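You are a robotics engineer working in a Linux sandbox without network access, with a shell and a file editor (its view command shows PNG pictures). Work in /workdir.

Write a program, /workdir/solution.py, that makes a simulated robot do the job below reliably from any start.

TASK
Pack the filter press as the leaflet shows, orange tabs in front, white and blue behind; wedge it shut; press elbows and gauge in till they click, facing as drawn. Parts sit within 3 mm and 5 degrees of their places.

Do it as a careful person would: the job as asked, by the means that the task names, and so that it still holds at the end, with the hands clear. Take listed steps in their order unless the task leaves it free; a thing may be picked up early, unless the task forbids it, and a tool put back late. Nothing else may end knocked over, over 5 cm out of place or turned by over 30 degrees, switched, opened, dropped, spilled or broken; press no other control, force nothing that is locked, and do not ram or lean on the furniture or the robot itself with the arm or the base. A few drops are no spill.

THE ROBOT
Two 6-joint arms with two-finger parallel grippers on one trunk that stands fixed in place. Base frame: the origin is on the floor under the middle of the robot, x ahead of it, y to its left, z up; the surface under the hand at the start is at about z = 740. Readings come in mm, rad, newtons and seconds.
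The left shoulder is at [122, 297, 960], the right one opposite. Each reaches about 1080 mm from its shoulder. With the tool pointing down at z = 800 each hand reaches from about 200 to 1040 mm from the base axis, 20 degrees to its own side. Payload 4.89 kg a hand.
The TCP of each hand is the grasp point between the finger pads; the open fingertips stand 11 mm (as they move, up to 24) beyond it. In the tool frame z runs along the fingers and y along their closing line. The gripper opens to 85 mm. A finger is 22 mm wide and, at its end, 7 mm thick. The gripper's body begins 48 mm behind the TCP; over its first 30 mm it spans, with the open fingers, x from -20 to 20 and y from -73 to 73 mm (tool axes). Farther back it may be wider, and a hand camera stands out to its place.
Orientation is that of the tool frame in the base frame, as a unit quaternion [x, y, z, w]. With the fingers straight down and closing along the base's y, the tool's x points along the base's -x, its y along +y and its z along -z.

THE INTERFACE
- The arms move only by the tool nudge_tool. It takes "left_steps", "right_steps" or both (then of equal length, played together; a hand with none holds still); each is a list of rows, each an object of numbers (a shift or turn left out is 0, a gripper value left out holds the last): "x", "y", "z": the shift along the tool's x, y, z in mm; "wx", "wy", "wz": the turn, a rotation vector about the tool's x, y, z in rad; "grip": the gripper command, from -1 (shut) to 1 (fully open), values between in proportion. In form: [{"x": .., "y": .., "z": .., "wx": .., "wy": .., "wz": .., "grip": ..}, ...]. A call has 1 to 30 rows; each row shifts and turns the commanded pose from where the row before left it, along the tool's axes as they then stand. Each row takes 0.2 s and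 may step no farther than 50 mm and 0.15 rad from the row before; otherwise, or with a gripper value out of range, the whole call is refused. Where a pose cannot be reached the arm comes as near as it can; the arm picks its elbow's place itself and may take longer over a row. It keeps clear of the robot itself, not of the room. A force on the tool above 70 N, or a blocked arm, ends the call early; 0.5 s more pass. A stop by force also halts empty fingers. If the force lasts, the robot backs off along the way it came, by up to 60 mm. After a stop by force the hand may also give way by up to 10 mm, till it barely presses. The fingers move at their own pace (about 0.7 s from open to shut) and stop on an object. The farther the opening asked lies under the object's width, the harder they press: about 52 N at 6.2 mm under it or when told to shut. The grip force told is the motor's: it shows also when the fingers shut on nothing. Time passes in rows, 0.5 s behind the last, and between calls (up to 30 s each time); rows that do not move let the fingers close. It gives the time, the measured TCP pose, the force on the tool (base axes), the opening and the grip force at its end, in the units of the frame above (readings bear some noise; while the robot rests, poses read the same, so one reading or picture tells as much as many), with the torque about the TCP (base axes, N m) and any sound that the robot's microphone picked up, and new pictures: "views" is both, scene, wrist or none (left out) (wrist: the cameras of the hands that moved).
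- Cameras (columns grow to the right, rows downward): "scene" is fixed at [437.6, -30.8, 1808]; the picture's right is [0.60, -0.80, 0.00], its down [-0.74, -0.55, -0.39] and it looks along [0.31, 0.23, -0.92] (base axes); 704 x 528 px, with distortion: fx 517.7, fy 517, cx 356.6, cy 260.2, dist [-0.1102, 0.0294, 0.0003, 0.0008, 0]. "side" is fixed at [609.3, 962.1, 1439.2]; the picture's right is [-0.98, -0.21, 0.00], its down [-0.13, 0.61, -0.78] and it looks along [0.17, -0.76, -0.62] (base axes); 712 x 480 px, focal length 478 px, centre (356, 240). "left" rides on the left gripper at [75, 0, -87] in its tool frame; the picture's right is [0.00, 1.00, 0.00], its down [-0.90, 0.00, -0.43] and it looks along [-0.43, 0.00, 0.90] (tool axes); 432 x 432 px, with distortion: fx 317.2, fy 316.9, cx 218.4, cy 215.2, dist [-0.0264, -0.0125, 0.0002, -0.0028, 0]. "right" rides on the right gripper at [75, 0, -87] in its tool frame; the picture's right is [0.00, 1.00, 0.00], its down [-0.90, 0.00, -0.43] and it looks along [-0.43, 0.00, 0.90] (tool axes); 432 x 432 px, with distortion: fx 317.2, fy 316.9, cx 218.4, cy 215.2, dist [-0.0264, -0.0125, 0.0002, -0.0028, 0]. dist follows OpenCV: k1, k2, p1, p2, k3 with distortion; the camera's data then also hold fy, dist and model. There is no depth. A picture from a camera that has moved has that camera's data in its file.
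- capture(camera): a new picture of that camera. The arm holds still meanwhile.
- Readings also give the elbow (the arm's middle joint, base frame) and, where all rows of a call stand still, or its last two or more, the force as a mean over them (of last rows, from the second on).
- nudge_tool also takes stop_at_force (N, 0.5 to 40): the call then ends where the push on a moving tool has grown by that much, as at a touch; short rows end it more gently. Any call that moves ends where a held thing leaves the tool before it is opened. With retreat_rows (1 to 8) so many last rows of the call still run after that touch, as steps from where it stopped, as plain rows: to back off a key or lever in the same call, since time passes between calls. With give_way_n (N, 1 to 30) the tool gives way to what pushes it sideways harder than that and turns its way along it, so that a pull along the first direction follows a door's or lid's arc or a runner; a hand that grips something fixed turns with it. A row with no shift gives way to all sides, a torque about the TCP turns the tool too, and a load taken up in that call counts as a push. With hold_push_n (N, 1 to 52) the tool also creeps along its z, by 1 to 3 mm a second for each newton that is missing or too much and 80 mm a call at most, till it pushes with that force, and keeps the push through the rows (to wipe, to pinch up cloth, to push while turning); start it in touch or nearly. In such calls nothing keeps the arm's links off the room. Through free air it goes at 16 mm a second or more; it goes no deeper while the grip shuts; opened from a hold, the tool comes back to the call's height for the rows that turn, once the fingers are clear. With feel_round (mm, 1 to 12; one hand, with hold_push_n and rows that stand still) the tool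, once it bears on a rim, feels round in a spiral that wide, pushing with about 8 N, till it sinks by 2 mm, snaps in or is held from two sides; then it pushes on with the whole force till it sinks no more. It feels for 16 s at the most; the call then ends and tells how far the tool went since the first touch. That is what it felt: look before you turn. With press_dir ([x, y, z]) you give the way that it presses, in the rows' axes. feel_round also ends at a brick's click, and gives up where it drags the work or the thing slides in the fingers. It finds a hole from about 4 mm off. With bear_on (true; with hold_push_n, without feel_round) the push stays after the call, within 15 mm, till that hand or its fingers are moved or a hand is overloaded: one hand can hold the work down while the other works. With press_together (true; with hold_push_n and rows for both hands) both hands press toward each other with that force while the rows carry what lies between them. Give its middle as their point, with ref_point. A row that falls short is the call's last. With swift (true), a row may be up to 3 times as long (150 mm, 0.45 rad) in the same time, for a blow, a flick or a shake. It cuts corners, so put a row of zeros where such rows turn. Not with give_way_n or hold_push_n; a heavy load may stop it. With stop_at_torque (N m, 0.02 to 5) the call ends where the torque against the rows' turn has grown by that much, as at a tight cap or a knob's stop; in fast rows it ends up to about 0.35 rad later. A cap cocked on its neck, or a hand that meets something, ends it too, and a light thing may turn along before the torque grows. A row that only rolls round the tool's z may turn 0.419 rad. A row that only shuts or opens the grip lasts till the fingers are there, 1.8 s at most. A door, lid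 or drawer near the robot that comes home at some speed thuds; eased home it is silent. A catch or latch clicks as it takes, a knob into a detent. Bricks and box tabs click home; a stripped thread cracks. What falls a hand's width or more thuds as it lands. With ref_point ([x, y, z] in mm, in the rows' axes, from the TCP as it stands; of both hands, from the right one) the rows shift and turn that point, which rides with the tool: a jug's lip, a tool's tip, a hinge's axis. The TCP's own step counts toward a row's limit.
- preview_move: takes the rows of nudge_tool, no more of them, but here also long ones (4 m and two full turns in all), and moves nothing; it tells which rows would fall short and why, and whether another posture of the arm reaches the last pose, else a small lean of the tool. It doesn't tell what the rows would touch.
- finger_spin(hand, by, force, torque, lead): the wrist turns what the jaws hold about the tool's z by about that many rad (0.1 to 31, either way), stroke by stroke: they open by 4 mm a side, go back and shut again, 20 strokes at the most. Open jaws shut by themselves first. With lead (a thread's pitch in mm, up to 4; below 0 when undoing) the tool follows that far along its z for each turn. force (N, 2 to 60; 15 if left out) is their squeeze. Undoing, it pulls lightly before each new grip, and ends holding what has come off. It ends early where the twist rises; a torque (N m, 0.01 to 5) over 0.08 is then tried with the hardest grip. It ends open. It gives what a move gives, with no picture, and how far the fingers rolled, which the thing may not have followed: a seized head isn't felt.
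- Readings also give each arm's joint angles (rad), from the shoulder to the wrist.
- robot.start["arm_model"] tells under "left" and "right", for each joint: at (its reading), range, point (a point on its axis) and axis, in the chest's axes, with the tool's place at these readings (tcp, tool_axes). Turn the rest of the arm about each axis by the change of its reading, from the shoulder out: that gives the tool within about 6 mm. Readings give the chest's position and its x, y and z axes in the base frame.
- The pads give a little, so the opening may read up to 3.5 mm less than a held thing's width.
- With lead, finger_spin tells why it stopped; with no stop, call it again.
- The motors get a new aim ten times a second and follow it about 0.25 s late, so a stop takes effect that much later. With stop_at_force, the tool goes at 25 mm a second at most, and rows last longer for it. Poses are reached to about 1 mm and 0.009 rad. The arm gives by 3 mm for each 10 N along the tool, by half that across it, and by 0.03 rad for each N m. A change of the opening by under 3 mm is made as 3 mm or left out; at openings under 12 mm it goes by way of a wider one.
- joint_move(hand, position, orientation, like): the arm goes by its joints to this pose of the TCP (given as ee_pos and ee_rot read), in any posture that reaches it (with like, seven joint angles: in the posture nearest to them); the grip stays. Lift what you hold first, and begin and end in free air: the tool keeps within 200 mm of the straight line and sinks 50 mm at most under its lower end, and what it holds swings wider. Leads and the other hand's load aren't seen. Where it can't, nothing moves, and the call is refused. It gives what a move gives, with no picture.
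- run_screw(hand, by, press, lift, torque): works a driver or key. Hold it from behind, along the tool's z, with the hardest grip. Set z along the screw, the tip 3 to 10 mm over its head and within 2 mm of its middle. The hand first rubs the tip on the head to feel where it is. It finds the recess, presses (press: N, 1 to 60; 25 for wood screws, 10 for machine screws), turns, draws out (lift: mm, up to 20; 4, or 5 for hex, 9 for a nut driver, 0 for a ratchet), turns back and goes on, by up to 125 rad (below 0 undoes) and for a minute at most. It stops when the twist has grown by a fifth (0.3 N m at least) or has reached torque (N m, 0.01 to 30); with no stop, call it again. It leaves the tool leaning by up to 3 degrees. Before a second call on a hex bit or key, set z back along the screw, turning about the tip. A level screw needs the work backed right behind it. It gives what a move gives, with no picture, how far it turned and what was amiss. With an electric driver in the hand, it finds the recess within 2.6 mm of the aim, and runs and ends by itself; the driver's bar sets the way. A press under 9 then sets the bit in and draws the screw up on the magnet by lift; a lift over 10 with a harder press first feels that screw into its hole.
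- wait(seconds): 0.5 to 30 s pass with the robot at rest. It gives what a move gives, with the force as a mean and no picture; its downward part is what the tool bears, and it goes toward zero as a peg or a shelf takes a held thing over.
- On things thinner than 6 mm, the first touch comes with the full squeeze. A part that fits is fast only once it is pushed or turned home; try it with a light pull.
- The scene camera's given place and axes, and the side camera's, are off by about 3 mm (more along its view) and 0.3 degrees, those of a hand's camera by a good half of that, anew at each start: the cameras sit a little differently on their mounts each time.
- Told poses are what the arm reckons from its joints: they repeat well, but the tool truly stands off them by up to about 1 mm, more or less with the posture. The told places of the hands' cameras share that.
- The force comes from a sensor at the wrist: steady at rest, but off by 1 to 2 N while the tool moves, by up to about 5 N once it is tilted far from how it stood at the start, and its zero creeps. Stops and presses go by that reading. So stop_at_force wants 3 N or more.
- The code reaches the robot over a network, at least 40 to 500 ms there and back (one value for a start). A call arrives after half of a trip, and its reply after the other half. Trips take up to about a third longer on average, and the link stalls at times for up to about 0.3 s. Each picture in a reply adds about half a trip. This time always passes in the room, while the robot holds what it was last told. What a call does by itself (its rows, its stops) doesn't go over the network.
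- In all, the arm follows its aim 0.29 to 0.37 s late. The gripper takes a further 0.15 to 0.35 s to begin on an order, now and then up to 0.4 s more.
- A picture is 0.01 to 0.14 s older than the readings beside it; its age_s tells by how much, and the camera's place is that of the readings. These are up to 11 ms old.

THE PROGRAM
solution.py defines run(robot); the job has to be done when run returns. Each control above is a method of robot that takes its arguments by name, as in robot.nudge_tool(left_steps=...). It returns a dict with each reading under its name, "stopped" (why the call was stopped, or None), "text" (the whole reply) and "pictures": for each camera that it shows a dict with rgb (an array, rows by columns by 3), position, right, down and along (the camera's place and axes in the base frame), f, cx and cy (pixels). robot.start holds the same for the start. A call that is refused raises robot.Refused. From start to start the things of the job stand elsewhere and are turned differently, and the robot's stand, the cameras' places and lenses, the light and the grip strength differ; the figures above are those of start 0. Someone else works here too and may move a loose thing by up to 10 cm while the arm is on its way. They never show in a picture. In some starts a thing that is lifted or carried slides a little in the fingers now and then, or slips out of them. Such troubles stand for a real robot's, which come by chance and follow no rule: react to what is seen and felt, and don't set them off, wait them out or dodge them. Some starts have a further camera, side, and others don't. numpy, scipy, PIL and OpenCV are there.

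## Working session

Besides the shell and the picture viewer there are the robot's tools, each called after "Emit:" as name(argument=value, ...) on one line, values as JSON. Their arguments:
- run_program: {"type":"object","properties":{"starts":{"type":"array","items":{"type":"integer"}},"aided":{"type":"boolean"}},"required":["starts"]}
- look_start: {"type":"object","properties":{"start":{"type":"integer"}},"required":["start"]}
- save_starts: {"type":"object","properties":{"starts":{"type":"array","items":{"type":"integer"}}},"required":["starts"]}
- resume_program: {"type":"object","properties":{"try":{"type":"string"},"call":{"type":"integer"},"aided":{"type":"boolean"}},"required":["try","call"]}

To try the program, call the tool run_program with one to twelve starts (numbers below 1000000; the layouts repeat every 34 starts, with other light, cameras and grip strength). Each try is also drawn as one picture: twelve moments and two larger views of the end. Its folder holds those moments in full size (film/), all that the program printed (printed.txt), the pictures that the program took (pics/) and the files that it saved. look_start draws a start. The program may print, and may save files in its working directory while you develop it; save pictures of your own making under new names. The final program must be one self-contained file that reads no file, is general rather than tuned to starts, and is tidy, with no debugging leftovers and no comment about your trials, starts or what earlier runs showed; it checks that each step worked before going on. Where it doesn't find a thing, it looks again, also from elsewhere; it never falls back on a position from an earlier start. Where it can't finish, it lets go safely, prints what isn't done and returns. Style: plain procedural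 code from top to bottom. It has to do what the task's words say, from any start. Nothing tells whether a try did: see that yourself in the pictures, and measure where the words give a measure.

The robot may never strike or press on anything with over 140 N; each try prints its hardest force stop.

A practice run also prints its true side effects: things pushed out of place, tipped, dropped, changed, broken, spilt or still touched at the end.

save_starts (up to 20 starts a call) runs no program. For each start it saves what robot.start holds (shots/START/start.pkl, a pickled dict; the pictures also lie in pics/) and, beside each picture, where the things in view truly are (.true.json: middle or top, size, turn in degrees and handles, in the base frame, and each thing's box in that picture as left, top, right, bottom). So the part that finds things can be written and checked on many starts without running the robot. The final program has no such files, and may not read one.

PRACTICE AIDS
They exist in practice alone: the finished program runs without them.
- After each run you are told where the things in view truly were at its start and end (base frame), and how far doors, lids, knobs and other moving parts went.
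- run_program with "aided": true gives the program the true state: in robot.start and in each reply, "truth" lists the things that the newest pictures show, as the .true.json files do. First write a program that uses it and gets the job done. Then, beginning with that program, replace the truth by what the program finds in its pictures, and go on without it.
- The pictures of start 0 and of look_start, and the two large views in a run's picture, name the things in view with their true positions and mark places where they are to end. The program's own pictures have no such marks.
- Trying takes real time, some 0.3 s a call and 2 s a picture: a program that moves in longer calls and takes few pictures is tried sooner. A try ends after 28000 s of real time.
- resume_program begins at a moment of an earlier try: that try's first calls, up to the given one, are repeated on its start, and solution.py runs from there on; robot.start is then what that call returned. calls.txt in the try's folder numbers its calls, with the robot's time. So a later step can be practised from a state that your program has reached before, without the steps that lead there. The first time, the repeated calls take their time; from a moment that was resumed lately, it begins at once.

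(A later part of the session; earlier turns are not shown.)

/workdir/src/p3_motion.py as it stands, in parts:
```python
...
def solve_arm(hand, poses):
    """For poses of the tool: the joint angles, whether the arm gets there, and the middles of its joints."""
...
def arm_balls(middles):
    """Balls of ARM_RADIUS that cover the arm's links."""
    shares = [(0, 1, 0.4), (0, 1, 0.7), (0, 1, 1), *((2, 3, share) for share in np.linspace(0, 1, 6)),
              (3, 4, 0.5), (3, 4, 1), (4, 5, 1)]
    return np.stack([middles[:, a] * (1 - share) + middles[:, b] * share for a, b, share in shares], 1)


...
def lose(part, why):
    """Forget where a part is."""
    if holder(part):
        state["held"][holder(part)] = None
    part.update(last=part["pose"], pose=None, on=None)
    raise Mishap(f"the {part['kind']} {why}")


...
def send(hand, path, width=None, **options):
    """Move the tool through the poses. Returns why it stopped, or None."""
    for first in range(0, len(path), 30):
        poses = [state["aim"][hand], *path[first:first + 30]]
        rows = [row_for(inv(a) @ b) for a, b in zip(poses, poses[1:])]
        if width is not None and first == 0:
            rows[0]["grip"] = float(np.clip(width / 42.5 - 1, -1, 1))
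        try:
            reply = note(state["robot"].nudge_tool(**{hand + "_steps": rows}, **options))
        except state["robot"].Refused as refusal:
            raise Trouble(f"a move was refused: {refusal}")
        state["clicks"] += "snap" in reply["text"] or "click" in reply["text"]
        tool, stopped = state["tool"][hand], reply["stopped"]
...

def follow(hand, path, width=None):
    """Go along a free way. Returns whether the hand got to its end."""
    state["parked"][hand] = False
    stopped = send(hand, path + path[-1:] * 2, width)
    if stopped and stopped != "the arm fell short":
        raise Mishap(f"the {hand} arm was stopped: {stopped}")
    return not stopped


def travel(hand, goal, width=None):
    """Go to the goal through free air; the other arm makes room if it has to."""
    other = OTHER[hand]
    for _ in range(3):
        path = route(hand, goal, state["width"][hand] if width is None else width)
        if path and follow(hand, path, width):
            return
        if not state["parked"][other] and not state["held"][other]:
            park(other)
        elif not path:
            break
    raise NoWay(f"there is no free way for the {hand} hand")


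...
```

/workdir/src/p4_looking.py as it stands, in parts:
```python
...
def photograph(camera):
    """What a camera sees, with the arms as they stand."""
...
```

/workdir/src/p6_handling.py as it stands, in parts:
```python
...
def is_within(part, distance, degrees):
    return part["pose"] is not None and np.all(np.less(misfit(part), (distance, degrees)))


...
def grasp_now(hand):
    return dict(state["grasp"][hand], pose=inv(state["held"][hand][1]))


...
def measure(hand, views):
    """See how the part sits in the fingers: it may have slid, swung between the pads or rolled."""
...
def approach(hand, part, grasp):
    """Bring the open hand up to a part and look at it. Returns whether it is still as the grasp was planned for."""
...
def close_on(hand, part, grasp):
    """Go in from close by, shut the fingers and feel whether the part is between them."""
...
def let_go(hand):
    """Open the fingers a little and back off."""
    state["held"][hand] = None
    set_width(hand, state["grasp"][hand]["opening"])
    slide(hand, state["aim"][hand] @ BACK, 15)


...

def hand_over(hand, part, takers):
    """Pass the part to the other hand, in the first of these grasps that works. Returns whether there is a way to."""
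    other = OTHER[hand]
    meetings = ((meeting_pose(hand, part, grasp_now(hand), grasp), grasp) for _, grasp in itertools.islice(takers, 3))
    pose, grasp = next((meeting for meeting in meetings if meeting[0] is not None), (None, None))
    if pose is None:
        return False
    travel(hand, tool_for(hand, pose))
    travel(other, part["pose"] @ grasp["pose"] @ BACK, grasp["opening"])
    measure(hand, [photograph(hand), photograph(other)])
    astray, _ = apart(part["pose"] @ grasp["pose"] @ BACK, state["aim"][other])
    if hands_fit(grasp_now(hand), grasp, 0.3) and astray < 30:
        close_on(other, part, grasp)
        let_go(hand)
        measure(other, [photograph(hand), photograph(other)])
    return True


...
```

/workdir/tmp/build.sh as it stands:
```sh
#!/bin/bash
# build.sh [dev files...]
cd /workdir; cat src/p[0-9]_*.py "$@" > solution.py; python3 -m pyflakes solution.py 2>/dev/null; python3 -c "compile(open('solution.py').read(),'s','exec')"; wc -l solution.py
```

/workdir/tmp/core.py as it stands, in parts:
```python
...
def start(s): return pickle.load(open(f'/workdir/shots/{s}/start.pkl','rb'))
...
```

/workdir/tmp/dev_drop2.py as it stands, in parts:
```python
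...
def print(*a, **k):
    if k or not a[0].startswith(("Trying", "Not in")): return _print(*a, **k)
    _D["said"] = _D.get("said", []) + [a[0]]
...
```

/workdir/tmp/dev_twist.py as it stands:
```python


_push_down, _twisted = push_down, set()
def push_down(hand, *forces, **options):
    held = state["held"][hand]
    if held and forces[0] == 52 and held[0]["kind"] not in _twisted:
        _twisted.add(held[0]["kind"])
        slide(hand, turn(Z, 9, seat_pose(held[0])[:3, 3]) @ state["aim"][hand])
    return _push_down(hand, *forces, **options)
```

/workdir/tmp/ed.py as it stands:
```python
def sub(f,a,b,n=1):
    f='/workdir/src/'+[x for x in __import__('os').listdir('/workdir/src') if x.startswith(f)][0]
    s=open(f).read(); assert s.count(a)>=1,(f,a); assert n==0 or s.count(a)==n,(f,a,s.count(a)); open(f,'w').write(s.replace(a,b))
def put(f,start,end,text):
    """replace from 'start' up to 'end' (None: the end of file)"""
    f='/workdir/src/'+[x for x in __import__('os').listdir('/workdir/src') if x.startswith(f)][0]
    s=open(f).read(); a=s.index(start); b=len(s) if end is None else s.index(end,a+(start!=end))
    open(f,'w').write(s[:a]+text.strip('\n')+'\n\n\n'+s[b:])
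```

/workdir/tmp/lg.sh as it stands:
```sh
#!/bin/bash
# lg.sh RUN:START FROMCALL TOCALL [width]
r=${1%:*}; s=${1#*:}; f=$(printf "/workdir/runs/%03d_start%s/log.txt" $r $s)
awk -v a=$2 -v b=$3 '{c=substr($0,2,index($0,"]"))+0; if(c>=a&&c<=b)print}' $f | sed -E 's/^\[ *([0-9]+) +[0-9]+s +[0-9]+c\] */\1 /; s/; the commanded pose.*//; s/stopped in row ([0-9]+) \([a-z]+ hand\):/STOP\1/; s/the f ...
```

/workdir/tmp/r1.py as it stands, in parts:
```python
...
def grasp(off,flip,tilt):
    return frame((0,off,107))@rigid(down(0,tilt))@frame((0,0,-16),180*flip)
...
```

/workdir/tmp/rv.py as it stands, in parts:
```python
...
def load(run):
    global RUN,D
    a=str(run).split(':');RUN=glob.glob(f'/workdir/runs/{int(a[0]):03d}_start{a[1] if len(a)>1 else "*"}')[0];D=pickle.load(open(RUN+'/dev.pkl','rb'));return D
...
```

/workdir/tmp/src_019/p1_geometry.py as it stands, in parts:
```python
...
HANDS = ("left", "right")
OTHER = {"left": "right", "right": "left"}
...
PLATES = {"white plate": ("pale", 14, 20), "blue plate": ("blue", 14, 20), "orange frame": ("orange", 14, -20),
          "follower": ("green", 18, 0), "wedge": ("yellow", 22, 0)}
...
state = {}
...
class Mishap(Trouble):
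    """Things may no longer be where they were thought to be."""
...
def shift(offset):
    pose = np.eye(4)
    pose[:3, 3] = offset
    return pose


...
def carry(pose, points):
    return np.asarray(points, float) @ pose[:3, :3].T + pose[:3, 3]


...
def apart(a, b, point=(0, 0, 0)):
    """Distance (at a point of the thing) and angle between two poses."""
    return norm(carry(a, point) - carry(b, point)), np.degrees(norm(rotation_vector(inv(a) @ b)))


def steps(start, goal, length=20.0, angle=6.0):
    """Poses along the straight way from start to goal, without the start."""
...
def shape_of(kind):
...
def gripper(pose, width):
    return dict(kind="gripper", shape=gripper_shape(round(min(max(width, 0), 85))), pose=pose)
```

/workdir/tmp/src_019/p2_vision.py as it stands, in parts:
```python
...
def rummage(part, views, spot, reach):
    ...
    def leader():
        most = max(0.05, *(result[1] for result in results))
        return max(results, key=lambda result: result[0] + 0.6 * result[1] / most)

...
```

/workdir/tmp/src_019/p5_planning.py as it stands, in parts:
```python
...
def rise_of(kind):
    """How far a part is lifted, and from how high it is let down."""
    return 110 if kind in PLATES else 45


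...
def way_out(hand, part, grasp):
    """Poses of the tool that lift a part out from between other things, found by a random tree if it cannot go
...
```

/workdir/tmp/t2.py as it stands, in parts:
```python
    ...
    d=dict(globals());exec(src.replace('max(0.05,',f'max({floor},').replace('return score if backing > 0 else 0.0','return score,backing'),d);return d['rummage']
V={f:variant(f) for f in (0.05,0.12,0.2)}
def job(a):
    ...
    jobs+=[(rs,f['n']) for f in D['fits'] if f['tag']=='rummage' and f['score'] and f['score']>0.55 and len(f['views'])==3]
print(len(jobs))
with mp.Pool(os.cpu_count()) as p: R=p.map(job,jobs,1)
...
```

```bash
cd /workdir; sed -i 's/for f in (0.05,0.12,0.2)/for f in (0.05,0.15)/; s/^print(len(jobs))/jobs=jobs[::2];print(len(jobs),flush=True)/' tmp/t2.py
OMP_NUM_THREADS=1 OPENBLAS_NUM_THREADS=1 nohup python3 tmp/t2.py > tmp/t2.out 2>&1 &
sleep 20; grep -n "def take" -A24 src/p6_handling.py
```

```text
107:def take(hand, part, grasp):
108-    """Pick a part up. If it sticks, or weighs so much that something must hang on it, put it back."""
109-    if not approach(hand, part, grasp):
110-        return
111-    unloaded = state["load"][hand]
112-    close_on(hand, part, grasp)
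113-    below, plugged, hung = state["aim"][hand], part["clicked"], part["on"] and part["kind"] in PLATES
114-    path = not part["on"] and way_out(hand, part, grasp_now(hand))
115-    path = path or steps(below, shift(Z * rise_of(part["kind"])) @ below, 1 if plugged else 5)
116-    part.update(on=None, clicked=False)
117-    stuck = send(hand, path, stop_at_force=18 if plugged else 15)
118-    if stuck and plugged:  # It may have popped out just as the pull was stopped.
119-        stuck = slide(hand, path[-1], 6, 1)
120-    heavy = state["load"][hand] - unloaded > 4 + 2 * (part["kind"] == "follower") + len(state["failures"]) / 2
121-    if stuck or heavy:
122-        reached = np.argmin([sum(apart(pose, state["aim"][hand])) for pose in path])
123-        send(hand, [*path[:reached][::-1], below], stop_at_force=30 if plugged else 12)
124-        let_go(hand)
125-        state["failures"].append((hand, grasp["pose"]))
126-        part["clicked"] = part["kind"] not in PLATES and is_within(part, 5, 180)
127-        lose(part, "does not come loose")
128-    if not hung:
129-        measure(hand, [photograph(hand)])
130-
131-
```

```bash
cd /workdir; python3 - <<'E'
exec(open('/workdir/tmp/ed.py').read())
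put('p6','def take(','def hand_over(','''
def take(hand, part, grasp):
    """Pick a part up. If it sticks, or weighs so much that something must hang on it, put it back.

    A fitting that has clicked comes out with one short tug: a slow pull would lift the stand with it.
    """
    if not approach(hand, part, grasp):
        return
    unloaded = state["load"][hand]
    close_on(hand, part, grasp)
    below, plugged, hung = state["aim"][hand], part["clicked"], part["on"] and part["kind"] in PLATES
    path = not part["on"] and way_out(hand, part, grasp_now(hand))
    path = path or steps(below, shift(Z * rise_of(part["kind"])) @ below, 5)
    part.update(on=None, clicked=False)
    stuck = send(hand, path[-1:] * 3) if plugged else send(hand, path, stop_at_force=15)
    heavy = state["load"][hand] - unloaded > 4 + 2 * (part["kind"] == "follower") + len(state["failures"]) / 2
    if stuck or heavy:
        reached = np.argmin([sum(apart(pose, state["aim"][hand])) for pose in path])
        send(hand, [*path[:reached][::-1], below], stop_at_force=30 if plugged else 12)
        let_go(hand)
        state["failures"].append((hand, grasp["pose"]))
        part["clicked"] = part["kind"] not in PLATES and is_within(part, 5, 180)
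        lose(part, "does not come loose")
    if not hung:
        measure(hand, [photograph(hand)])
''')
E
grep -n "refused" -B12 runs/020_start126/log.txt | cut -c1-200 | head -40
```

```text
2113-[939  2706s  350c]    > left 2  [676.4, 87.7, 871.0] F [-0.6, 0.2, 1.2] w 16.8
2114-[940  2709s  350c]    > left 13 {'stop_at_force': 6} [676.4, 87.9, 858.6] F [-1.0, 0.6, 1.7] w 16.8
2115-[941  2710s  350c]    > left 12 {'hold_push_n': 10} [676.4, 87.9, 858.5] F [-1.2, 0.2, 1.6] w 16.8 left hand out of reach, approached as far as the arm can: row 1 (row 1: the arm would meet the r
2116-[942  2723s  350c]    > left 12 {'hold_push_n': 10, 'feel_round': 4} [676.4, 87.9, 858.5] F [-1.3, 0.5, 1.7] w 16.8 left hand out of reach, approached as far as the arm can: row 1, 2, 3, 4, 5, 6,
2117-[942  2723s  350c]   turn_true left blue elbow
2118-[943  2723s  350c]    photo left
2119-[943  2723s  350c]    #571 track blue elbow [v943] 0.45 moved [0.0, -0.2, 0.0] [-0.0, -0.1, 1.4] -> [672.4, 105.6, 822.8] yaw -88.0 z [-0.0, 0.0, 1.0]
2120-[943  2723s  350c]   look pts 204.49 [blue elbow] [v943]
2121-[944  2725s  350c]     > right 30  [492.4, -45.6, 966.9] F [-0.3, 0.0, 1.9] w 85.3 right hand out of reach, approached as far as the arm can: row 1 (row 1: the arm would meet the other arm; short
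2122-[945  2726s  350c]     > right 30  [493.0, -44.5, 966.9] F [-0.3, -0.7, 1.2] w 85.3 right hand out of reach, approached as far as the arm can: row 1 (row 1: the arm would meet the other arm; shor
2123-[946  2727s  350c]     > right 30  [493.0, -44.5, 967.0] F [-0.6, -0.8, 1.6] w 85.3 right hand out of reach, approached as far as the arm can: row 1 (row 1: the arm would meet the other arm; shor
2124-[947  2734s  350c]     > right 30  [557.6, 91.7, 902.5] F [-0.7, -0.3, 1.3] w 85.3
2125:[947  2734s  350c]    !! a move was refused: row 1 steps farther than a row can; nothing moved
2126:[947  2734s  350c]   !! a move was refused: row 1 steps farther than a row can; nothing moved
```

```bash
cd /workdir; sed -n 2098,2150p runs/020_start126/log.txt | cut -c1-420 | grep -v photo; echo; grep -l "would meet" runs/0[12]*/log.txt | while read f; do echo $f $(grep -c "would meet" $f); done
```

```text
[928  2686s  342c]     > right 30  [492.4, -45.6, 966.9] F [-0.6, -0.4, 1.0] w 85.3 right hand out of reach, approached as far as the arm can: row 1 (row 1: the arm would meet the other arm; short by 3.0 mm and 0.07 rad)
[929  2687s  342c]     > right 30  [492.4, -45.6, 966.9] F [-0.4, -0.6, 1.3] w 85.3 right hand out of reach, approached as far as the arm can: row 1 (row 1: the arm would meet the other arm; short by 3.0 mm and 0.07 rad)
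[930  2688s  342c]     > right 30  [492.4, -45.6, 966.9] F [-0.5, -0.2, 1.6] w 85.3 right hand out of reach, approached as far as the arm can: row 1 (row 1: the arm would meet the other arm; short by 4.0 mm and 0.07 rad)
[931  2690s  342c]     > right 30  [492.3, -45.6, 966.9] F [-0.5, -0.4, 1.7] w 85.3 right hand out of reach, approached as far as the arm can: row 1 (row 1: the arm would meet the other arm; short by 4.0 mm and 0.07 rad)
[932  2691s  342c]     > right 30  [492.4, -45.6, 966.9] F [-0.4, -0.3, 1.6] w 85.3 right hand out of reach, approached as far as the arm can: row 1 (row 1: the arm would meet the other arm; short by 4.0 mm and 0.07 rad)
[933  2693s  343c]     > right 30  [492.4, -45.6, 966.9] F [-0.2, -0.7, 1.2] w 85.3 right hand out of reach, approached as far as the arm can: row 1 (row 1: the arm would meet the other arm; short by 35.0 mm and 0.0 rad)
[934  2694s  344c]     > right 30  [492.3, -45.6, 966.9] F [-0.5, -0.5, 1.5] w 85.3 right hand out of reach, approached as far as the arm can: row 1 (row 1: the arm would meet the other arm; short by 35.0 mm and 0.0 rad)
[935  2696s  345c]     > right 30  [492.4, -45.6, 966.9] F [-0.3, -0.2, 1.5] w 85.3 right hand out of reach, approached as far as the arm can: row 1 (row 1: the arm would meet the other arm; short by 35.0 mm and 0.0 rad)
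[936  2698s  345c]     > right 30  [492.4, -45.6, 966.9] F [-0.6, -0.4, 1.4] w 85.3 right hand out of reach, approached as far as the arm can: row 1 (row 1: the arm would meet the other arm; short by 35.0 mm and 0.0 rad)
[937  2700s  346c]     > right 30  [492.3, -45.6, 966.9] F [-0.2, -0.3, 1.6] w 85.3 right hand out of reach, approached as far as the arm can: row 1 (row 1: the arm would meet the other arm; short by 35.0 mm and 0.0 rad)
[938  2702s  347c]     > right 30  [492.4, -45.6, 966.9] F [-0.3, -0.7, 1.4] w 85.3 right hand out of reach, approached as far as the arm can: row 1 (row 1: the arm would meet the other arm; short by 35.0 mm and 0.0 rad)
[938  2702s  347c]    !! no camera gets a close view
[938  2702s  347c]   #568 track blue elbow [v896] 0.48 moved [0.4, 0.1, 0.4] [-0.2, 0.9, 0.1] -> [672.4, 105.1, 835.4] yaw -89.4 z [0.0, -0.01, 1.0]
[938  2702s  349c]   #569 seek blue elbow [v896] 0.0 moved [-74.4, -37.3, 24.5] [-98.6, -92.8, -16.8] -> [628.7, 155.6, 748.4] yaw 60.0 z [0.87, -0.5, 0.0]
[938  2702s  350c]   #570 rummage blue elbow [v896] 0.44 moved [-35.3, -16.7, -11.4] [-11.2, 104.6, 23.6] -> [652.5, 162.2, 825.8] yaw 76.8 z [0.39, -0.89, -0.26]
[939  2706s  350c]    > left 2  [676.4, 87.7, 871.0] F [-0.6, 0.2, 1.2] w 16.8
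[940  2709s  350c]    > left 13 {'stop_at_force': 6} [676.4, 87.9, 858.6] F [-1.0, 0.6, 1.7] w 16.8
[941  2710s  350c]    > left 12 {'hold_push_n': 10} [676.4, 87.9, 858.5] F [-1.2, 0.2, 1.6] w 16.8 left hand out of reach, approached as far as the arm can: row 1 (row 1: the arm would meet the robot's body; short by 0.0 mm and 0.0 rad)
[942  2723s  350c]    > left 12 {'hold_push_n': 10, 'feel_round': 4} [676.4, 87.9, 858.5] F [-1.3, 0.5, 1.7] w 16.8 left hand out of reach, approached as far as the arm can: row 1, 2, 3, 4, 5, 6, 7, 8, 9, 10, 11, 12 (row 1: the arm would meet the robot's body; short by 0.0 mm and 0.0 rad)
[942  2723s  350c]   turn_true left blue elbow
[943  2723s  350c]    #571 track blue elbow [v943] 0.45 moved [0.0, -0.2, 0.0] [-0.0, -0.1, 1.4] -> [672.4, 105.6, 822.8] yaw -88.0 z [-0.0, 0.0, 1.0]
[943  2723s  350c]   look pts 204.49 [blue elbow] [v943]
[944  2725s  350c]     > right 30  [492.4, -45.6, 966.9] F [-0.3, 0.0, 1.9] w 85.3 right hand out of reach, approached as far as the arm can: row 1 (row 1: the arm would meet the other arm; short by 3.0 mm and 0.052 rad)
[945  2726s  350c]     > right 30  [493.0, -44.5, 966.9] F [-0.3, -0.7, 1.2] w 85.3 right hand out of reach, approached as far as the arm can: row 1 (row 1: the arm would meet the other arm; short by 3.0 mm and 0.07 rad)
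[946  2727s  350c]     > right 30  [493.0, -44.5, 967.0] F [-0.6, -0.8, 1.6] w 85.3 right hand out of reach, approached as far as the arm can: row 1 (row 1: the arm would meet the other arm; short by 3.0 mm and 0.07 rad)
[947  2734s  350c]     > right 30  [557.6, 91.7, 902.5] F [-0.7, -0.3, 1.3] w 85.3
[947  2734s  350c]    !! a move was refused: row 1 steps farther than a row can; nothing moved
[947  2734s  350c]   !! a move was refused: row 1 steps farther than a row can; nothing moved
[947  2734s  350c]  press_in left blue elbow
[948  2740s  350c]    > right 24  [278.1, -678.7, 1112.8] F [-0.8, -1.2, -0.1] w 85.3
[949  2742s  350c]    > left 3  [676.8, 87.5, 883.0] F [-0.7, 0.5, 1.0] w 16.8
[950  2742s  350c]   #572 track frame rack [v950] 0.7 moved [-0.9, -0.2, -0.1] [-0.0, -0.0, -0.1] -> [721.4, 294.6, 740.7] yaw 103.5 z [0.0, -0.0, 1.0]
[950  2742s  350c]   #573 track bar [v950] 0.58 moved [4.1, -0.8, -0.0] [-0.0, 0.0, -0.0] -> [540.7, 252.4, 739.8] yaw 89.8 z [-0.0, -0.0, 1.0]
[950  2742s  350c]   look pts 204.49 [blue elbow] [v950]
[951  2748s  351c]     > right 23  [579.1, 122.7, 913.6] F [-1.1, -0.2, 1.4] w 85.3
[952  2748s  351c]      aligned v952 [0.2, -0.4, -0.3]
[952  2748s  351c]   #574 track blue elbow [v950,v100952] 0.55 moved [4.4, -1.6, 14.5] [-0.1, 15.3, 14.1] -> [673.0, 104.2, 847.4] yaw -75.2 z [0.04, -0.26, 0.96]
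[953  2754s  351c]    > right 23  [277.8, -680.3, 1110.0] F [-1.4, -1.0, 0.0] w 85.3
[954  2756s  351c]    > left 5  [673.0, 98.9, 874.9] F [-0.7, 0.2, 0.7] w 16.8
[955  2756s  351c]   #575 track frame rack [v955] 0.77 moved [-0.3, -0.1, -0.0] [-0.0, -0.0, -0.4] -> [721.6, 294.3, 740.7] yaw 103.1 z [0.0, -0.0, 1.0]
[955  2756s  352c]   #576 track bar [v955] 0.56 moved [0.1, 1.0, -0.0] [-0.0, -0.0, 0.0] -> [539.6, 252.5, 739.8] yaw 89.8 z [-0.0, -0.0, 1.0]
[955  2756s  352c]   look pts 204.49 [blue elbow] [v955]
[956  2765s  353c]     > right 30  [391.2, -261.0, 1007.0] F [0.3, -1.2, 1.3] w 85.3
[957  2771s  353c]     > right 25  [576.1, 130.4, 903.9] F [-0.9, -0.1, 1.3] w 85.3
[958  2771s  353c]      aligned v958 [-0.4, -0.0, -0.4]
[958  2771s  354c]   #577 track blue elbow [v955,v100958] 0.68 moved [3.1, 0.4, 2.6] [0.3, -11.6, -1.7] -> [672.4, 101.0, 840.7] yaw -91.5 z [0.0, 0.2, 0.98]
[959  2774s  354c]    > left 4  [673.4, 96.4, 868.8] F [-0.7, 0.5, 1.5] w 16.8

runs/011_start3/log.txt 3
runs/016_start23/log.txt 3
runs/016_start24/log.txt 585
runs/019_start108/log.txt 9
runs/020_start102/log.txt 2
runs/020_start126/log.txt 47
```

```bash
cd /workdir; cat tmp/t2.out; for f in runs/019_start108 runs/020_start102 runs/011_start3 runs/016_start23; do echo == $f; grep -n "would meet" $f/log.txt | sed -E 's/approached as far as the arm can//; s/the arm would meet//' | cut -c1-260; done; echo; tmp/lg.sh 20:126 888 903 260
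```

```text
72
== runs/019_start108
116:[ 26    73s   17c]     > right 20  [310.5, 251.5, 844.9] F [1.1, 0.4, 0.6] w 85.2 right hand out of reach, : row 17 (row 17:  the other arm; short by 30.0 mm and 0.0 rad)
117:[ 27    74s   17c]     > right 4  [310.5, 251.5, 845.1] F [1.1, 0.4, 0.6] w 85.2 right hand out of reach, : row 1 (row 1:  the other arm; short by 35.0 mm and 0.0 rad)
118:[ 28    74s   17c]     > right 4  [310.5, 251.5, 845.1] F [1.1, 0.1, 0.6] w 85.2 right hand out of reach, : row 1 (row 1:  the other arm; short by 35.0 mm and 0.0 rad)
119:[ 29    75s   17c]     > right 6  [310.5, 251.5, 845.1] F [1.1, 0.6, 0.5] w 85.2 right hand out of reach, : row 1 (row 1:  the other arm; short by 15.0 mm and 0.122 rad)
120:[ 30    76s   17c]     > right 6  [310.5, 251.5, 845.0] F [1.1, 0.8, 0.5] w 85.2 right hand out of reach, : row 1 (row 1:  the other arm; short by 15.0 mm and 0.122 rad)
121:[ 31    77s   17c]     > right 6  [310.5, 251.5, 845.1] F [1.3, 0.5, 0.1] w 85.2 right hand out of reach, : row 1 (row 1:  the other arm; short by 15.0 mm and 0.122 rad)
122:[ 32    78s   17c]     > right 6  [310.5, 251.5, 845.1] F [1.2, 0.7, 0.4] w 85.2 right hand out of reach, : row 1 (row 1:  the other arm; short by 19.0 mm and 0.14 rad)
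123:[ 33    79s   17c]     > right 6  [310.5, 251.5, 845.1] F [1.1, 0.5, 0.8] w 85.2 right hand out of reach, : row 1 (row 1:  the other arm; short by 19.0 mm and 0.14 rad)
124:[ 34    80s   17c]     > right 6  [310.5, 251.5, 845.1] F [1.4, 0.5, 0.8] w 85.2 right hand out of reach, : row 1 (row 1:  the other arm; short by 19.0 mm and 0.14 rad)
== runs/020_start102
1386:[618  1757s  215c]      > right 26  [527.6, 274.0, 899.5] F [0.1, -0.6, 1.0] w 85.2 right hand out of reach, : row 24 (row 24:  the other arm; short by 25.0 mm and 0.14 rad)
1399:[625  1782s  221c]      > left 6  [933.9, 400.2, 896.9] F [0.1, -0.8, 0.1] w 84.8 left hand out of reach, : row 3 (row 3:  the other arm; short by 14.0 mm and 0.122 rad)
== runs/011_start3
1088:[505  1175s   65c]     > left 20  [400.2, -34.0, 1040.2] F [0.1, -0.2, 0.0] w 85.3 left hand out of reach, : row 18 (row 18:  the other arm; short by 26.0 mm and 0.052 rad)
1089:[506  1180s   65c]     > left 3  [400.1, -34.1, 1040.1] F [0.1, -0.3, 1.0] w 85.3 left hand out of reach, : row 1 (row 1:  the other arm; short by 26.0 mm and 0.052 rad)
1090:[507  1180s   65c]     > left 3  [400.1, -34.1, 1040.1] F [-0.3, -0.2, 0.7] w 85.3 left hand out of reach, : row 1 (row 1:  the other arm; short by 26.0 mm and 0.052 rad)
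== runs/016_start23
884:[378  1031s  107c]      > right 9  [844.1, -103.7, 896.1] F [0.9, -1.1, -1.4] w 84.7 right hand out of reach, : row 6 (row 6:  the other arm; short by 11.0 mm and 0.07 rad)
885:[379  1032s  107c]      > left 23  [587.0, -94.4, 945.2] F [1.4, -1.0, -2.4] w 85.2 left hand out of reach, : row 1 (row 1:  the other arm; short by 17.0 mm and 0.052 rad)
3261:[1516  4838s 1000c]     > right 30  [529.5, 117.9, 1009.9] F [-0.3, -0.2, -1.5] w 85.2 right hand out of reach, : row 28 (row 28:  the other arm; short by 7.0 mm and 0.087 rad)

888 #561 track stand [v888] 0.74 moved [-0.3, 0.1, -0.0] [0.0, -0.0, 0.0]
888 #564 track blue elbow [v888] 0.78 moved [1.4, 0.0, -0.0] [0.2, 0.3, 0.3]
888 close_on left blue elbow grasp(w16.8 o29.8 c0.0)
889 > left 2  [683.1, 73.1, 889.1] F [-1.3, 0.5, 1.5] w 29.6
890 > left 10 {saf: 7} [675.4, 97.5, 846.3] F [-0.7, 0.3, 1.4] w 29.6
891 > left 1  [675.3, 97.6, 845.9] F [-1.3, 0.8, 1.6] w 17.2
892 > left 30 {saf: 18} [675.3, 96.2, 876.8] F [-0.6, 0.7, 0.9] w 17.2
893 > left 15 {saf: 18} [675.3, 96.2, 892.7] F [-0.9, 0.2, 0.3] w 16.8
894 #565 track blue elbow [v894] 0.65 moved [-8.2, 2.5, -4.8] [0.4, -6.4, -12.4]
894 press_in left blue elbow
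895 > left 4  [676.7, 86.3, 870.9] F [-1.5, 0.3, 2.0] w 16.8
897 > right 24  [492.1, -45.2, 966.8] F [-0.2, 0.0, 1.4] w 85.3 right hand out of reach, approached as far as the arm can: row 18 (row 18: the arm would meet the other arm; short by 42.0 mm and 0.087 rad)
898 > right 7  [492.4, -45.6, 966.9] F [-0.1, -0.3, 1.5] w 85.3 right hand out of reach, approached as far as the arm can: row 1 (row 1: the arm would meet the other arm; short by 39.0 mm and 0.052 rad)
899 > right 7  [492.4, -45.6, 966.9] F [-0.4, 0.0, 1.3] w 85.3 right hand out of reach, approached as far as the arm can: row 1 (row 1: the arm would meet the other arm; short by 39.0 mm and 0.052 rad)
900 > right 30  [492.4, -45.7, 966.9] F [-0.2, -0.4, 1.8] w 85.3 right hand out of reach, approached as far as the arm can: row 1 (row 1: the arm would meet the other arm; short by 2.0 mm and 0.052 rad)
901 > right 30  [492.4, -45.6, 966.9] F [-0.5, -0.1, 1.3] w 85.3 right hand out of reach, approached as far as the arm can: row 1 (row 1: the arm would meet the other arm; short by 3.0 mm and 0.07 rad)
902 > right 30  [492.4, -45.6, 966.9] F [-0.2, 0.0, 1.6] w 85.3 right hand out of reach, approached as far as the arm can: row 1 (row 1: the arm would meet the other arm; short by 3.0 mm and 0.07 rad)
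903 > right 30  [492.4, -45.6, 966.9] F [-0.3, -0.6, 1.5] w 85.3 right hand out of reach, approached as far as the arm can: row 1 (row 1: the arm would meet the other arm; short by 5.0 mm and 0.14 rad)
```

```bash
cd /workdir; cat > tmp/t3.py <<'E'
exec(open('/workdir/tmp/rv.py').read().split("if __name__")[0])
load('20:126')
s=pickle.load(open(sorted(glob.glob('/workdir/shots/*/start.pkl'))[0],'rb'))
exec(open('/workdir/tmp/ld.py').read().split('if __name__')[0]) if 0 else None
import zlib,io
class U(pickle.Unpickler):
    def persistent_load(self,k): return shape_of(k)
k=max(c for c in D['saves'] if c<940);st,w,seat=U(io.BytesIO(zlib.decompress(D['saves'][k]))).load();state.update(st)
T=D['views'][943]['tools']
M={h:solve_arm(h,[T[h]])[2] for h in HANDS}
for h in HANDS: print(h,T[h][:3,3],T[h][:3,2]);print(M[h][0])
B={h:arm_balls(M[h])[0] for h in HANDS}
d=cdist(B['left'],B['right']);print(d.min()-124,np.unravel_index(d.argmin(),d.shape))
for h in HANDS:
    hull=carry(T[h],gripper(None,85)['shape']['hull']);print(h,'hull to balls',cdist(hull,B[OTHER[h]]).min()-62, 'hull-hull',cdist(hull,carry(T[OTHER[h]],gripper(None,17)['shape']['hull'])).min())
E
python3 tmp/t3.py; cat tmp/t2.out
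```

```text
left [676.4  87.9 858.5] [-0.12  0.57 -0.81]
[[  -1.08  296.49  960.  ]
 [ 292.9   150.74 1230.07]
 [ 351.04  268.01 1230.07]
 [ 681.05  104.36 1096.  ]
 [ 624.65   -9.41 1096.  ]
 [ 706.44  -49.96 1055.11]]
right [492.4 -45.6 966.9] [ 0.55 -0.4  -0.74]
[[ -35.14 -319.92  960.  ]
 [  58.99 -230.31 1364.63]
 [ 149.31 -325.17 1364.63]
 [ 376.33 -109.24 1129.06]
 [ 288.73  -17.23 1129.06]
 [ 360.21   50.82 1145.26]]
23.333714670195008 (np.int64(2), np.int64(11))
left hull to balls 245.25452190178942 hull-hull 126.06024977138564
right hull to balls 55.907862535198504 hull-hull 128.34884730732924
72
```

```bash
cd /workdir; python3 - <<'E'
exec(open('/workdir/tmp/ed.py').read())
sub('p3','''    for first in range(0, len(path), 30):
        poses = [state["aim"][hand], *path[first:first + 30]]
''','''    for first in range(0, len(path), 29):
        poses = [state["aim"][hand], *steps(state["aim"][hand], path[first], 49, 8.4), *path[first + 1:first + 29]]
''')
put('p3','def follow(','def travel(','''
def way_back(hand, path):
    """The poses of a path that the tool has passed, the latest first."""
    return path[:np.argmin([sum(apart(pose, state["aim"][hand])) for pose in path])][::-1]


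def follow(hand, path, width=None):
    """Go along a free way. Returns whether the hand got to its end; an arm that falls short backs off a little."""
    state["parked"][hand] = False
    stopped = send(hand, path + path[-1:] * 2, width)
    if stopped == "the arm fell short":
        send(hand, way_back(hand, path)[:2])
    elif stopped:
        raise Mishap(f"the {hand} arm was stopped: {stopped}")
    return not stopped
''')
sub('p6','''        reached = np.argmin([sum(apart(pose, state["aim"][hand])) for pose in path])
        send(hand, [*path[:reached][::-1], below], stop''','''        send(hand, [*way_back(hand, path), below], stop''')
E
sleep 240; cat tmp/t2.out
```

```text
72
```

```bash
cd /workdir; sleep 200; cat tmp/t2.out; ps aux | grep "t2.py" | grep -v grep | awk '{print $2,$3,$10}'
```

```text
72
0.05 68
0.15 68
white plate 6 [0.04 0.09 0.16 0.37]
orange frame 20 [0.04 0.17 0.17 0.32]
blue plate 7 [0.09 0.1  0.11 0.17]
wedge 15 [0.14 0.23 0.27 0.35]
red elbow 14 [0.26 0.33 0.34 0.35]
gauge 5 [0.08 0.13 0.33 0.34]
blue elbow 2 [0.2  0.21 0.21 0.22]
follower 1 [0.07 0.07 0.07 0.07]
```

```bash
cd /workdir; python3 - <<'E'
exec(open('/workdir/tmp/ed.py').read())
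sub('p2','most = max(0.05,','most = max(0.15,')
sub('p6','''        part["clicked"] = part["kind"] not in PLATES and is_within(part, 5, 180)
        lose(part, "does not come loose")
''','''        if part["kind"] in PLATES or not is_within(part, 5, 180):
            lose(part, "does not come loose")
        part.update(on=state["stand"], clicked=True)
        raise Mishap(f"the {part['kind']} does not come out of its socket")
''')
E
tmp/build.sh tmp/dev_log.py tmp/dev_twist.py
```

```text
2295 solution.py
```

Emit:
run_program(starts=[126,102,105,108,114])

```text
start 126: the program ran to its end; ended at 1104 s after 421 calls; force stops 0; side effects: none; picture: runs/021_start126/film.png
truly, at the start (base frame, mm): filter press stand middle [649.0, -31.0, 793.0], turned -90.0 degrees; white filter plate middle [672.0, -391.0, 812.0], turned -116.0 degrees; orange cake frame middle [743.0, 204.0, 812.0], turned -77.0 degrees; blue wash plate middle [655.0, -425.0, 812.0], turned -116.0 degrees; orange cake frame middle [734.0, 241.0, 812.0], turned -77.0 degrees; white filter plate middle [689.0, -357.0, 812.0], turned 64.0 degrees; orange cake frame middle [726.0, 278.0, 812.0], turned 103.0 degrees; blue wash plate middle [705.0, -323.0, 812.0], turned -116.0 degrees; orange cake frame middle [717.0, 315.0, 812.0], turned -77.0 degrees; white filter plate middle [739.0, -254.0, 812.0], turned -116.0 degrees; orange cake frame middle [708.0, 352.0, 812.0], turned -77.0 degrees; blue wash plate middle [722.0, -288.0, 812.0], turned -116.0 degrees; press follower middle [700.0, 389.0, 812.0], turned -77.0 degrees; closing wedge middle [639.0, -459.0, 812.0], turned -116.0 degrees; red feed elbow middle [484.0, 203.0, 747.0], turned 81.0 degrees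; blue filtrate elbow middle [522.0, 59.0, 747.0], turned 156.0 degrees
truly, at the end (base frame, mm): filter press stand middle [649.0, -31.0, 793.0], turned -90.0 degrees; white filter plate middle [649.0, -9.0, 812.0], turned -90.0 degrees; orange cake frame middle [649.0, 33.0, 812.0], turned -90.0 degrees; blue wash plate middle [648.0, -93.0, 812.0], turned -90.0 degrees; orange cake frame middle [649.0, 5.0, 812.0], turned -90.0 degrees; white filter plate middle [649.0, -65.0, 812.0], turned -90.0 degrees; orange cake frame middle [648.0, -79.0, 812.0], turned -90.0 degrees; blue wash plate middle [649.0, -37.0, 812.0], turned -90.0 degrees; orange cake frame middle [650.0, -23.0, 812.0], turned -90.0 degrees; white filter plate middle [649.0, 47.0, 812.0], turned -90.0 degrees; orange cake frame middle [649.0, -51.0, 812.0], turned -90.0 degrees; blue wash plate middle [650.0, 19.0, 812.0], turned -90.0 degrees; press follower middle [648.0, -109.0, 812.0], turned -90.0 degrees; closing wedge middle [649.0, -130.0, 812.0], turned -90.0 degrees; red feed elbow middle [623.0, 117.0, 820.0], turned -90.0 degrees; blue filtrate elbow middle [675.0, 116.0, 820.0], turned -89.0 degrees
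The press is packed, wedged and fitted.
w0.5/0.9 o0.4/0.5 b0.9/0.5 o0.3/0.4 w0.3/0.6 o0.7/0.6 b0.3/0.7 o0.5/0.4 w0.3/0.4 o0.6/0.5 b0.9/0.9 f1.4/0.3 w0.5/0.2 r0.7/0.2* b0.4/1.3* g0.4/0.2*

start 102: the program ran to its end; ended at 1077 s after 408 calls; force stops 0; side effects: none; picture: runs/021_start102/film.png
truly, at the start (base frame, mm): filter press stand middle [650.0, 129.0, 793.0], turned 85.0 degrees; white filter plate middle [855.0, -152.0, 812.0], turned -91.0 degrees; orange cake frame middle [789.0, 396.0, 812.0], turned -92.0 degrees; blue wash plate middle [855.0, -190.0, 812.0], turned -91.0 degrees; orange cake frame middle [790.0, 434.0, 812.0], turned -92.0 degrees; white filter plate middle [856.0, -114.0, 812.0], turned 89.0 degrees; orange cake frame middle [791.0, 472.0, 812.0], turned 88.0 degrees; blue wash plate middle [857.0, -76.0, 812.0], turned -91.0 degrees; orange cake frame middle [793.0, 510.0, 812.0], turned -92.0 degrees; white filter plate middle [858.0, 0.0, 812.0], turned -91.0 degrees; orange cake frame middle [794.0, 548.0, 812.0], turned -92.0 degrees; blue wash plate middle [858.0, -38.0, 812.0], turned -91.0 degrees; press follower middle [795.0, 586.0, 812.0], turned -92.0 degrees; closing wedge middle [854.0, -228.0, 812.0], turned -91.0 degrees; red feed elbow middle [895.0, 173.0, 747.0], turned 86.0 degrees; blue filtrate elbow middle [659.0, 549.0, 747.0], turned 77.0 degrees
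truly, at the end (base frame, mm): filter press stand middle [650.0, 129.0, 793.0], turned 85.0 degrees; white filter plate middle [647.0, 107.0, 812.0], turned 85.0 degrees; orange cake frame middle [653.0, 149.0, 812.0], turned 85.0 degrees; blue wash plate middle [646.0, 79.0, 812.0], turned 85.0 degrees; orange cake frame middle [649.0, 121.0, 812.0], turned 85.0 degrees; white filter plate middle [643.0, 51.0, 812.0], turned 85.0 degrees; orange cake frame middle [655.0, 176.0, 812.0], turned 85.0 degrees; blue wash plate middle [650.0, 135.0, 812.0], turned 85.0 degrees; orange cake frame middle [646.0, 93.0, 812.0], turned 85.0 degrees; white filter plate middle [652.0, 163.0, 812.0], turned 85.0 degrees; orange cake frame middle [644.0, 65.0, 812.0], turned 85.0 degrees; blue wash plate middle [656.0, 190.0, 812.0], turned 85.0 degrees; press follower middle [658.0, 206.0, 812.0], turned 85.0 degrees; closing wedge middle [658.0, 227.0, 812.0], turned 85.0 degrees; red feed elbow middle [664.0, -21.0, 820.0], turned 86.0 degrees; blue filtrate elbow middle [612.0, -16.0, 820.0], turned 86.0 degrees
The press is packed, wedged and fitted.
w0.3/0.2 o0.6/0.4 b0.2/0.3 o0.9/0.1 w1.1/0.2 o0.6/1.3 b0.8/0.2 o0.1/0.3 w1.4/0.7 o0.5/0.2 b0.3/0.4 f0.5/0.1 w1.2/0.1 r0.4/1.7* b0.5/0.6* g0.5/0.5*

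start 105: the program ran to its end; ended at 1227 s after 433 calls; force stops 0; side effects: none; picture: runs/021_start105/film.png
truly, at the start (base frame, mm): filter press stand middle [489.0, -20.0, 793.0], turned -90.0 degrees; white filter plate middle [692.0, -399.0, 812.0], turned -98.0 degrees; orange cake frame middle [699.0, 167.0, 812.0], turned -79.0 degrees; blue wash plate middle [687.0, -437.0, 812.0], turned -98.0 degrees; orange cake frame middle [692.0, 205.0, 812.0], turned -79.0 degrees; white filter plate middle [697.0, -361.0, 812.0], turned 82.0 degrees; orange cake frame middle [684.0, 242.0, 812.0], turned 101.0 degrees; blue wash plate middle [702.0, -324.0, 812.0], turned -98.0 degrees; orange cake frame middle [677.0, 279.0, 812.0], turned -79.0 degrees; white filter plate middle [712.0, -248.0, 812.0], turned -98.0 degrees; orange cake frame middle [669.0, 317.0, 812.0], turned -79.0 degrees; blue wash plate middle [707.0, -286.0, 812.0], turned -98.0 degrees; press follower middle [662.0, 354.0, 812.0], turned -79.0 degrees; closing wedge middle [682.0, -474.0, 812.0], turned -98.0 degrees; red feed elbow middle [510.0, 467.0, 747.0], turned 2.0 degrees; blue filtrate elbow middle [644.0, 88.0, 747.0], turned -122.0 degrees
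truly, at the end (base frame, mm): filter press stand middle [488.0, -20.0, 793.0], turned -90.0 degrees; white filter plate middle [489.0, -54.0, 812.0], turned -90.0 degrees; orange cake frame middle [487.0, 44.0, 812.0], turned -90.0 degrees; blue wash plate middle [489.0, -82.0, 812.0], turned -90.0 degrees; orange cake frame middle [489.0, 16.0, 812.0], turned -90.0 degrees; white filter plate middle [488.0, 2.0, 812.0], turned -90.0 degrees; orange cake frame middle [489.0, -68.0, 812.0], turned -90.0 degrees; blue wash plate middle [488.0, -26.0, 812.0], turned -90.0 degrees; orange cake frame middle [489.0, -12.0, 812.0], turned -90.0 degrees; white filter plate middle [488.0, 58.0, 812.0], turned -90.0 degrees; orange cake frame middle [488.0, -40.0, 812.0], turned -90.0 degrees; blue wash plate middle [488.0, 30.0, 812.0], turned -90.0 degrees; press follower middle [488.0, -98.0, 812.0], turned -90.0 degrees; closing wedge middle [488.0, -118.0, 812.0], turned -90.0 degrees; red feed elbow middle [463.0, 128.0, 820.0], turned -91.0 degrees; blue filtrate elbow middle [515.0, 128.0, 820.0], turned -92.0 degrees
The press is packed, wedged and fitted.
w0.9/0.6 o1.1/0.3 b0.7/0.7 o0.6/0.1 w0.8/0.3 o0.2/0.2 b0.4/0.6 o0.3/0.4 w0.4/0.3 o0.8/0.3 b0.7/1.0 f1.0/0.5 w0.5/0.2 r0.6/1.5* b0.3/1.8* g0.4/0.3*

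start 108: the program ran to its end; ended at 1715 s after 692 calls; force stops 0; side effects: none; picture: runs/021_start108/film.png
truly, at the start (base frame, mm): filter press stand middle [589.0, 42.0, 793.0], turned -13.0 degrees; white filter plate middle [561.0, -302.0, 812.0], turned -88.0 degrees; orange cake frame middle [698.0, 188.0, 812.0], turned -80.0 degrees; blue wash plate middle [563.0, -340.0, 812.0], turned -88.0 degrees; orange cake frame middle [692.0, 226.0, 812.0], turned -80.0 degrees; white filter plate middle [560.0, -264.0, 812.0], turned 92.0 degrees; orange cake frame middle [685.0, 263.0, 812.0], turned 100.0 degrees; blue wash plate middle [558.0, -226.0, 812.0], turned -88.0 degrees; orange cake frame middle [679.0, 300.0, 812.0], turned -80.0 degrees; white filter plate middle [555.0, -150.0, 812.0], turned -88.0 degrees; orange cake frame middle [673.0, 338.0, 812.0], turned -80.0 degrees; blue wash plate middle [557.0, -188.0, 812.0], turned -88.0 degrees; press follower middle [666.0, 375.0, 812.0], turned -80.0 degrees; closing wedge middle [564.0, -378.0, 812.0], turned -88.0 degrees; red feed elbow middle [539.0, 211.0, 747.0], turned 161.0 degrees; blue filtrate elbow middle [429.0, 305.0, 747.0], turned -154.0 degrees
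truly, at the end (base frame, mm): filter press stand middle [571.0, 48.0, 793.0], turned -13.0 degrees; white filter plate middle [550.0, 53.0, 812.0], turned -13.0 degrees; orange cake frame middle [509.0, 63.0, 812.0], turned -13.0 degrees; blue wash plate middle [632.0, 35.0, 812.0], turned -13.0 degrees; orange cake frame middle [536.0, 57.0, 812.0], turned -13.0 degrees; white filter plate middle [604.0, 40.0, 812.0], turned -13.0 degrees; orange cake frame middle [618.0, 39.0, 812.0], turned -13.0 degrees; blue wash plate middle [522.0, 59.0, 812.0], turned -13.0 degrees; orange cake frame middle [564.0, 51.0, 812.0], turned -13.0 degrees; white filter plate middle [495.0, 66.0, 812.0], turned -13.0 degrees; orange cake frame middle [591.0, 43.0, 812.0], turned -13.0 degrees; blue wash plate middle [577.0, 47.0, 812.0], turned -13.0 degrees; press follower middle [648.0, 32.0, 812.0], turned -13.0 degrees; closing wedge middle [667.0, 27.0, 812.0], turned -12.0 degrees; red feed elbow middle [421.0, 55.0, 820.0], turned -12.0 degrees; blue filtrate elbow middle [433.0, 106.0, 820.0], turned -12.0 degrees
Trying again: the blue elbow does not come loose.
Trying again: the blue elbow does not come out of its socket.
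Trying again: the blue elbow does not come loose.
Trying again: the blue elbow does not come out of its socket.
Trying again: the blue elbow does not come loose.
Trying again: the blue elbow does not come out of its socket.
The press is packed, wedged and fitted.
w0.1/0.3 o0.3/0.6 b1.1/0.2 o0.3/0.2 w1.3/0.2 o0.2/0.2 b1.3/0.1 o1.6/0.3 w1.6/0.7 o0.2/0.7 b0.5/0.7 f0.8/0.3 w0.9/0.3 r0.3/0.4* b0.2/0.6************* g0.5/0.3*

start 114: the program ran to its end; ended at 1021 s after 418 calls; force stops 0; side effects: none; picture: runs/021_start114/film.png
truly, at the start (base frame, mm): filter press stand middle [691.0, -14.0, 793.0], turned -84.0 degrees; white filter plate middle [623.0, -400.0, 812.0], turned -107.0 degrees; orange cake frame middle [653.0, 224.0, 812.0], turned -89.0 degrees; blue wash plate middle [612.0, -436.0, 812.0], turned -107.0 degrees; orange cake frame middle [653.0, 262.0, 812.0], turned -89.0 degrees; white filter plate middle [635.0, -364.0, 812.0], turned 73.0 degrees; orange cake frame middle [652.0, 300.0, 812.0], turned 91.0 degrees; blue wash plate middle [646.0, -328.0, 812.0], turned -107.0 degrees; orange cake frame middle [651.0, 338.0, 812.0], turned -89.0 degrees; white filter plate middle [669.0, -255.0, 812.0], turned -107.0 degrees; orange cake frame middle [650.0, 376.0, 812.0], turned -89.0 degrees; blue wash plate middle [658.0, -291.0, 812.0], turned -107.0 degrees; press follower middle [650.0, 414.0, 812.0], turned -89.0 degrees; closing wedge middle [601.0, -473.0, 812.0], turned -107.0 degrees; red feed elbow middle [878.0, 203.0, 747.0], turned 152.0 degrees; blue filtrate elbow middle [516.0, -80.0, 747.0], turned 6.0 degrees
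truly, at the end (base frame, mm): filter press stand middle [691.0, -14.0, 793.0], turned -84.0 degrees; white filter plate middle [688.0, 8.0, 812.0], turned -84.0 degrees; orange cake frame middle [683.0, 49.0, 812.0], turned -84.0 degrees; blue wash plate middle [698.0, -76.0, 812.0], turned -84.0 degrees; orange cake frame middle [686.0, 22.0, 812.0], turned -84.0 degrees; white filter plate middle [694.0, -48.0, 812.0], turned -84.0 degrees; orange cake frame middle [689.0, -6.0, 812.0], turned -84.0 degrees; blue wash plate middle [692.0, -20.0, 812.0], turned -84.0 degrees; orange cake frame middle [692.0, -34.0, 812.0], turned -84.0 degrees; white filter plate middle [682.0, 63.0, 812.0], turned -84.0 degrees; orange cake frame middle [695.0, -62.0, 812.0], turned -84.0 degrees; blue wash plate middle [685.0, 36.0, 812.0], turned -84.0 degrees; press follower middle [700.0, -92.0, 812.0], turned -84.0 degrees; closing wedge middle [702.0, -112.0, 812.0], turned -83.0 degrees; red feed elbow middle [649.0, 130.0, 820.0], turned -84.0 degrees; blue filtrate elbow middle [700.0, 136.0, 820.0], turned -84.0 degrees
The press is packed, wedged and fitted.
w0.8/0.5 o0.5/0.4 b0.7/0.3 o0.6/0.1 w0.4/0.4 o0.6/0.2 b1.4/0.5 o0.7/0.4 w0.4/0.6 o0.8/0.2 b0.4/0.4 f0.4/0.5 w0.5/0.4 r0.2/0.5* b0.7/0.5* g0.4/0.8*
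```

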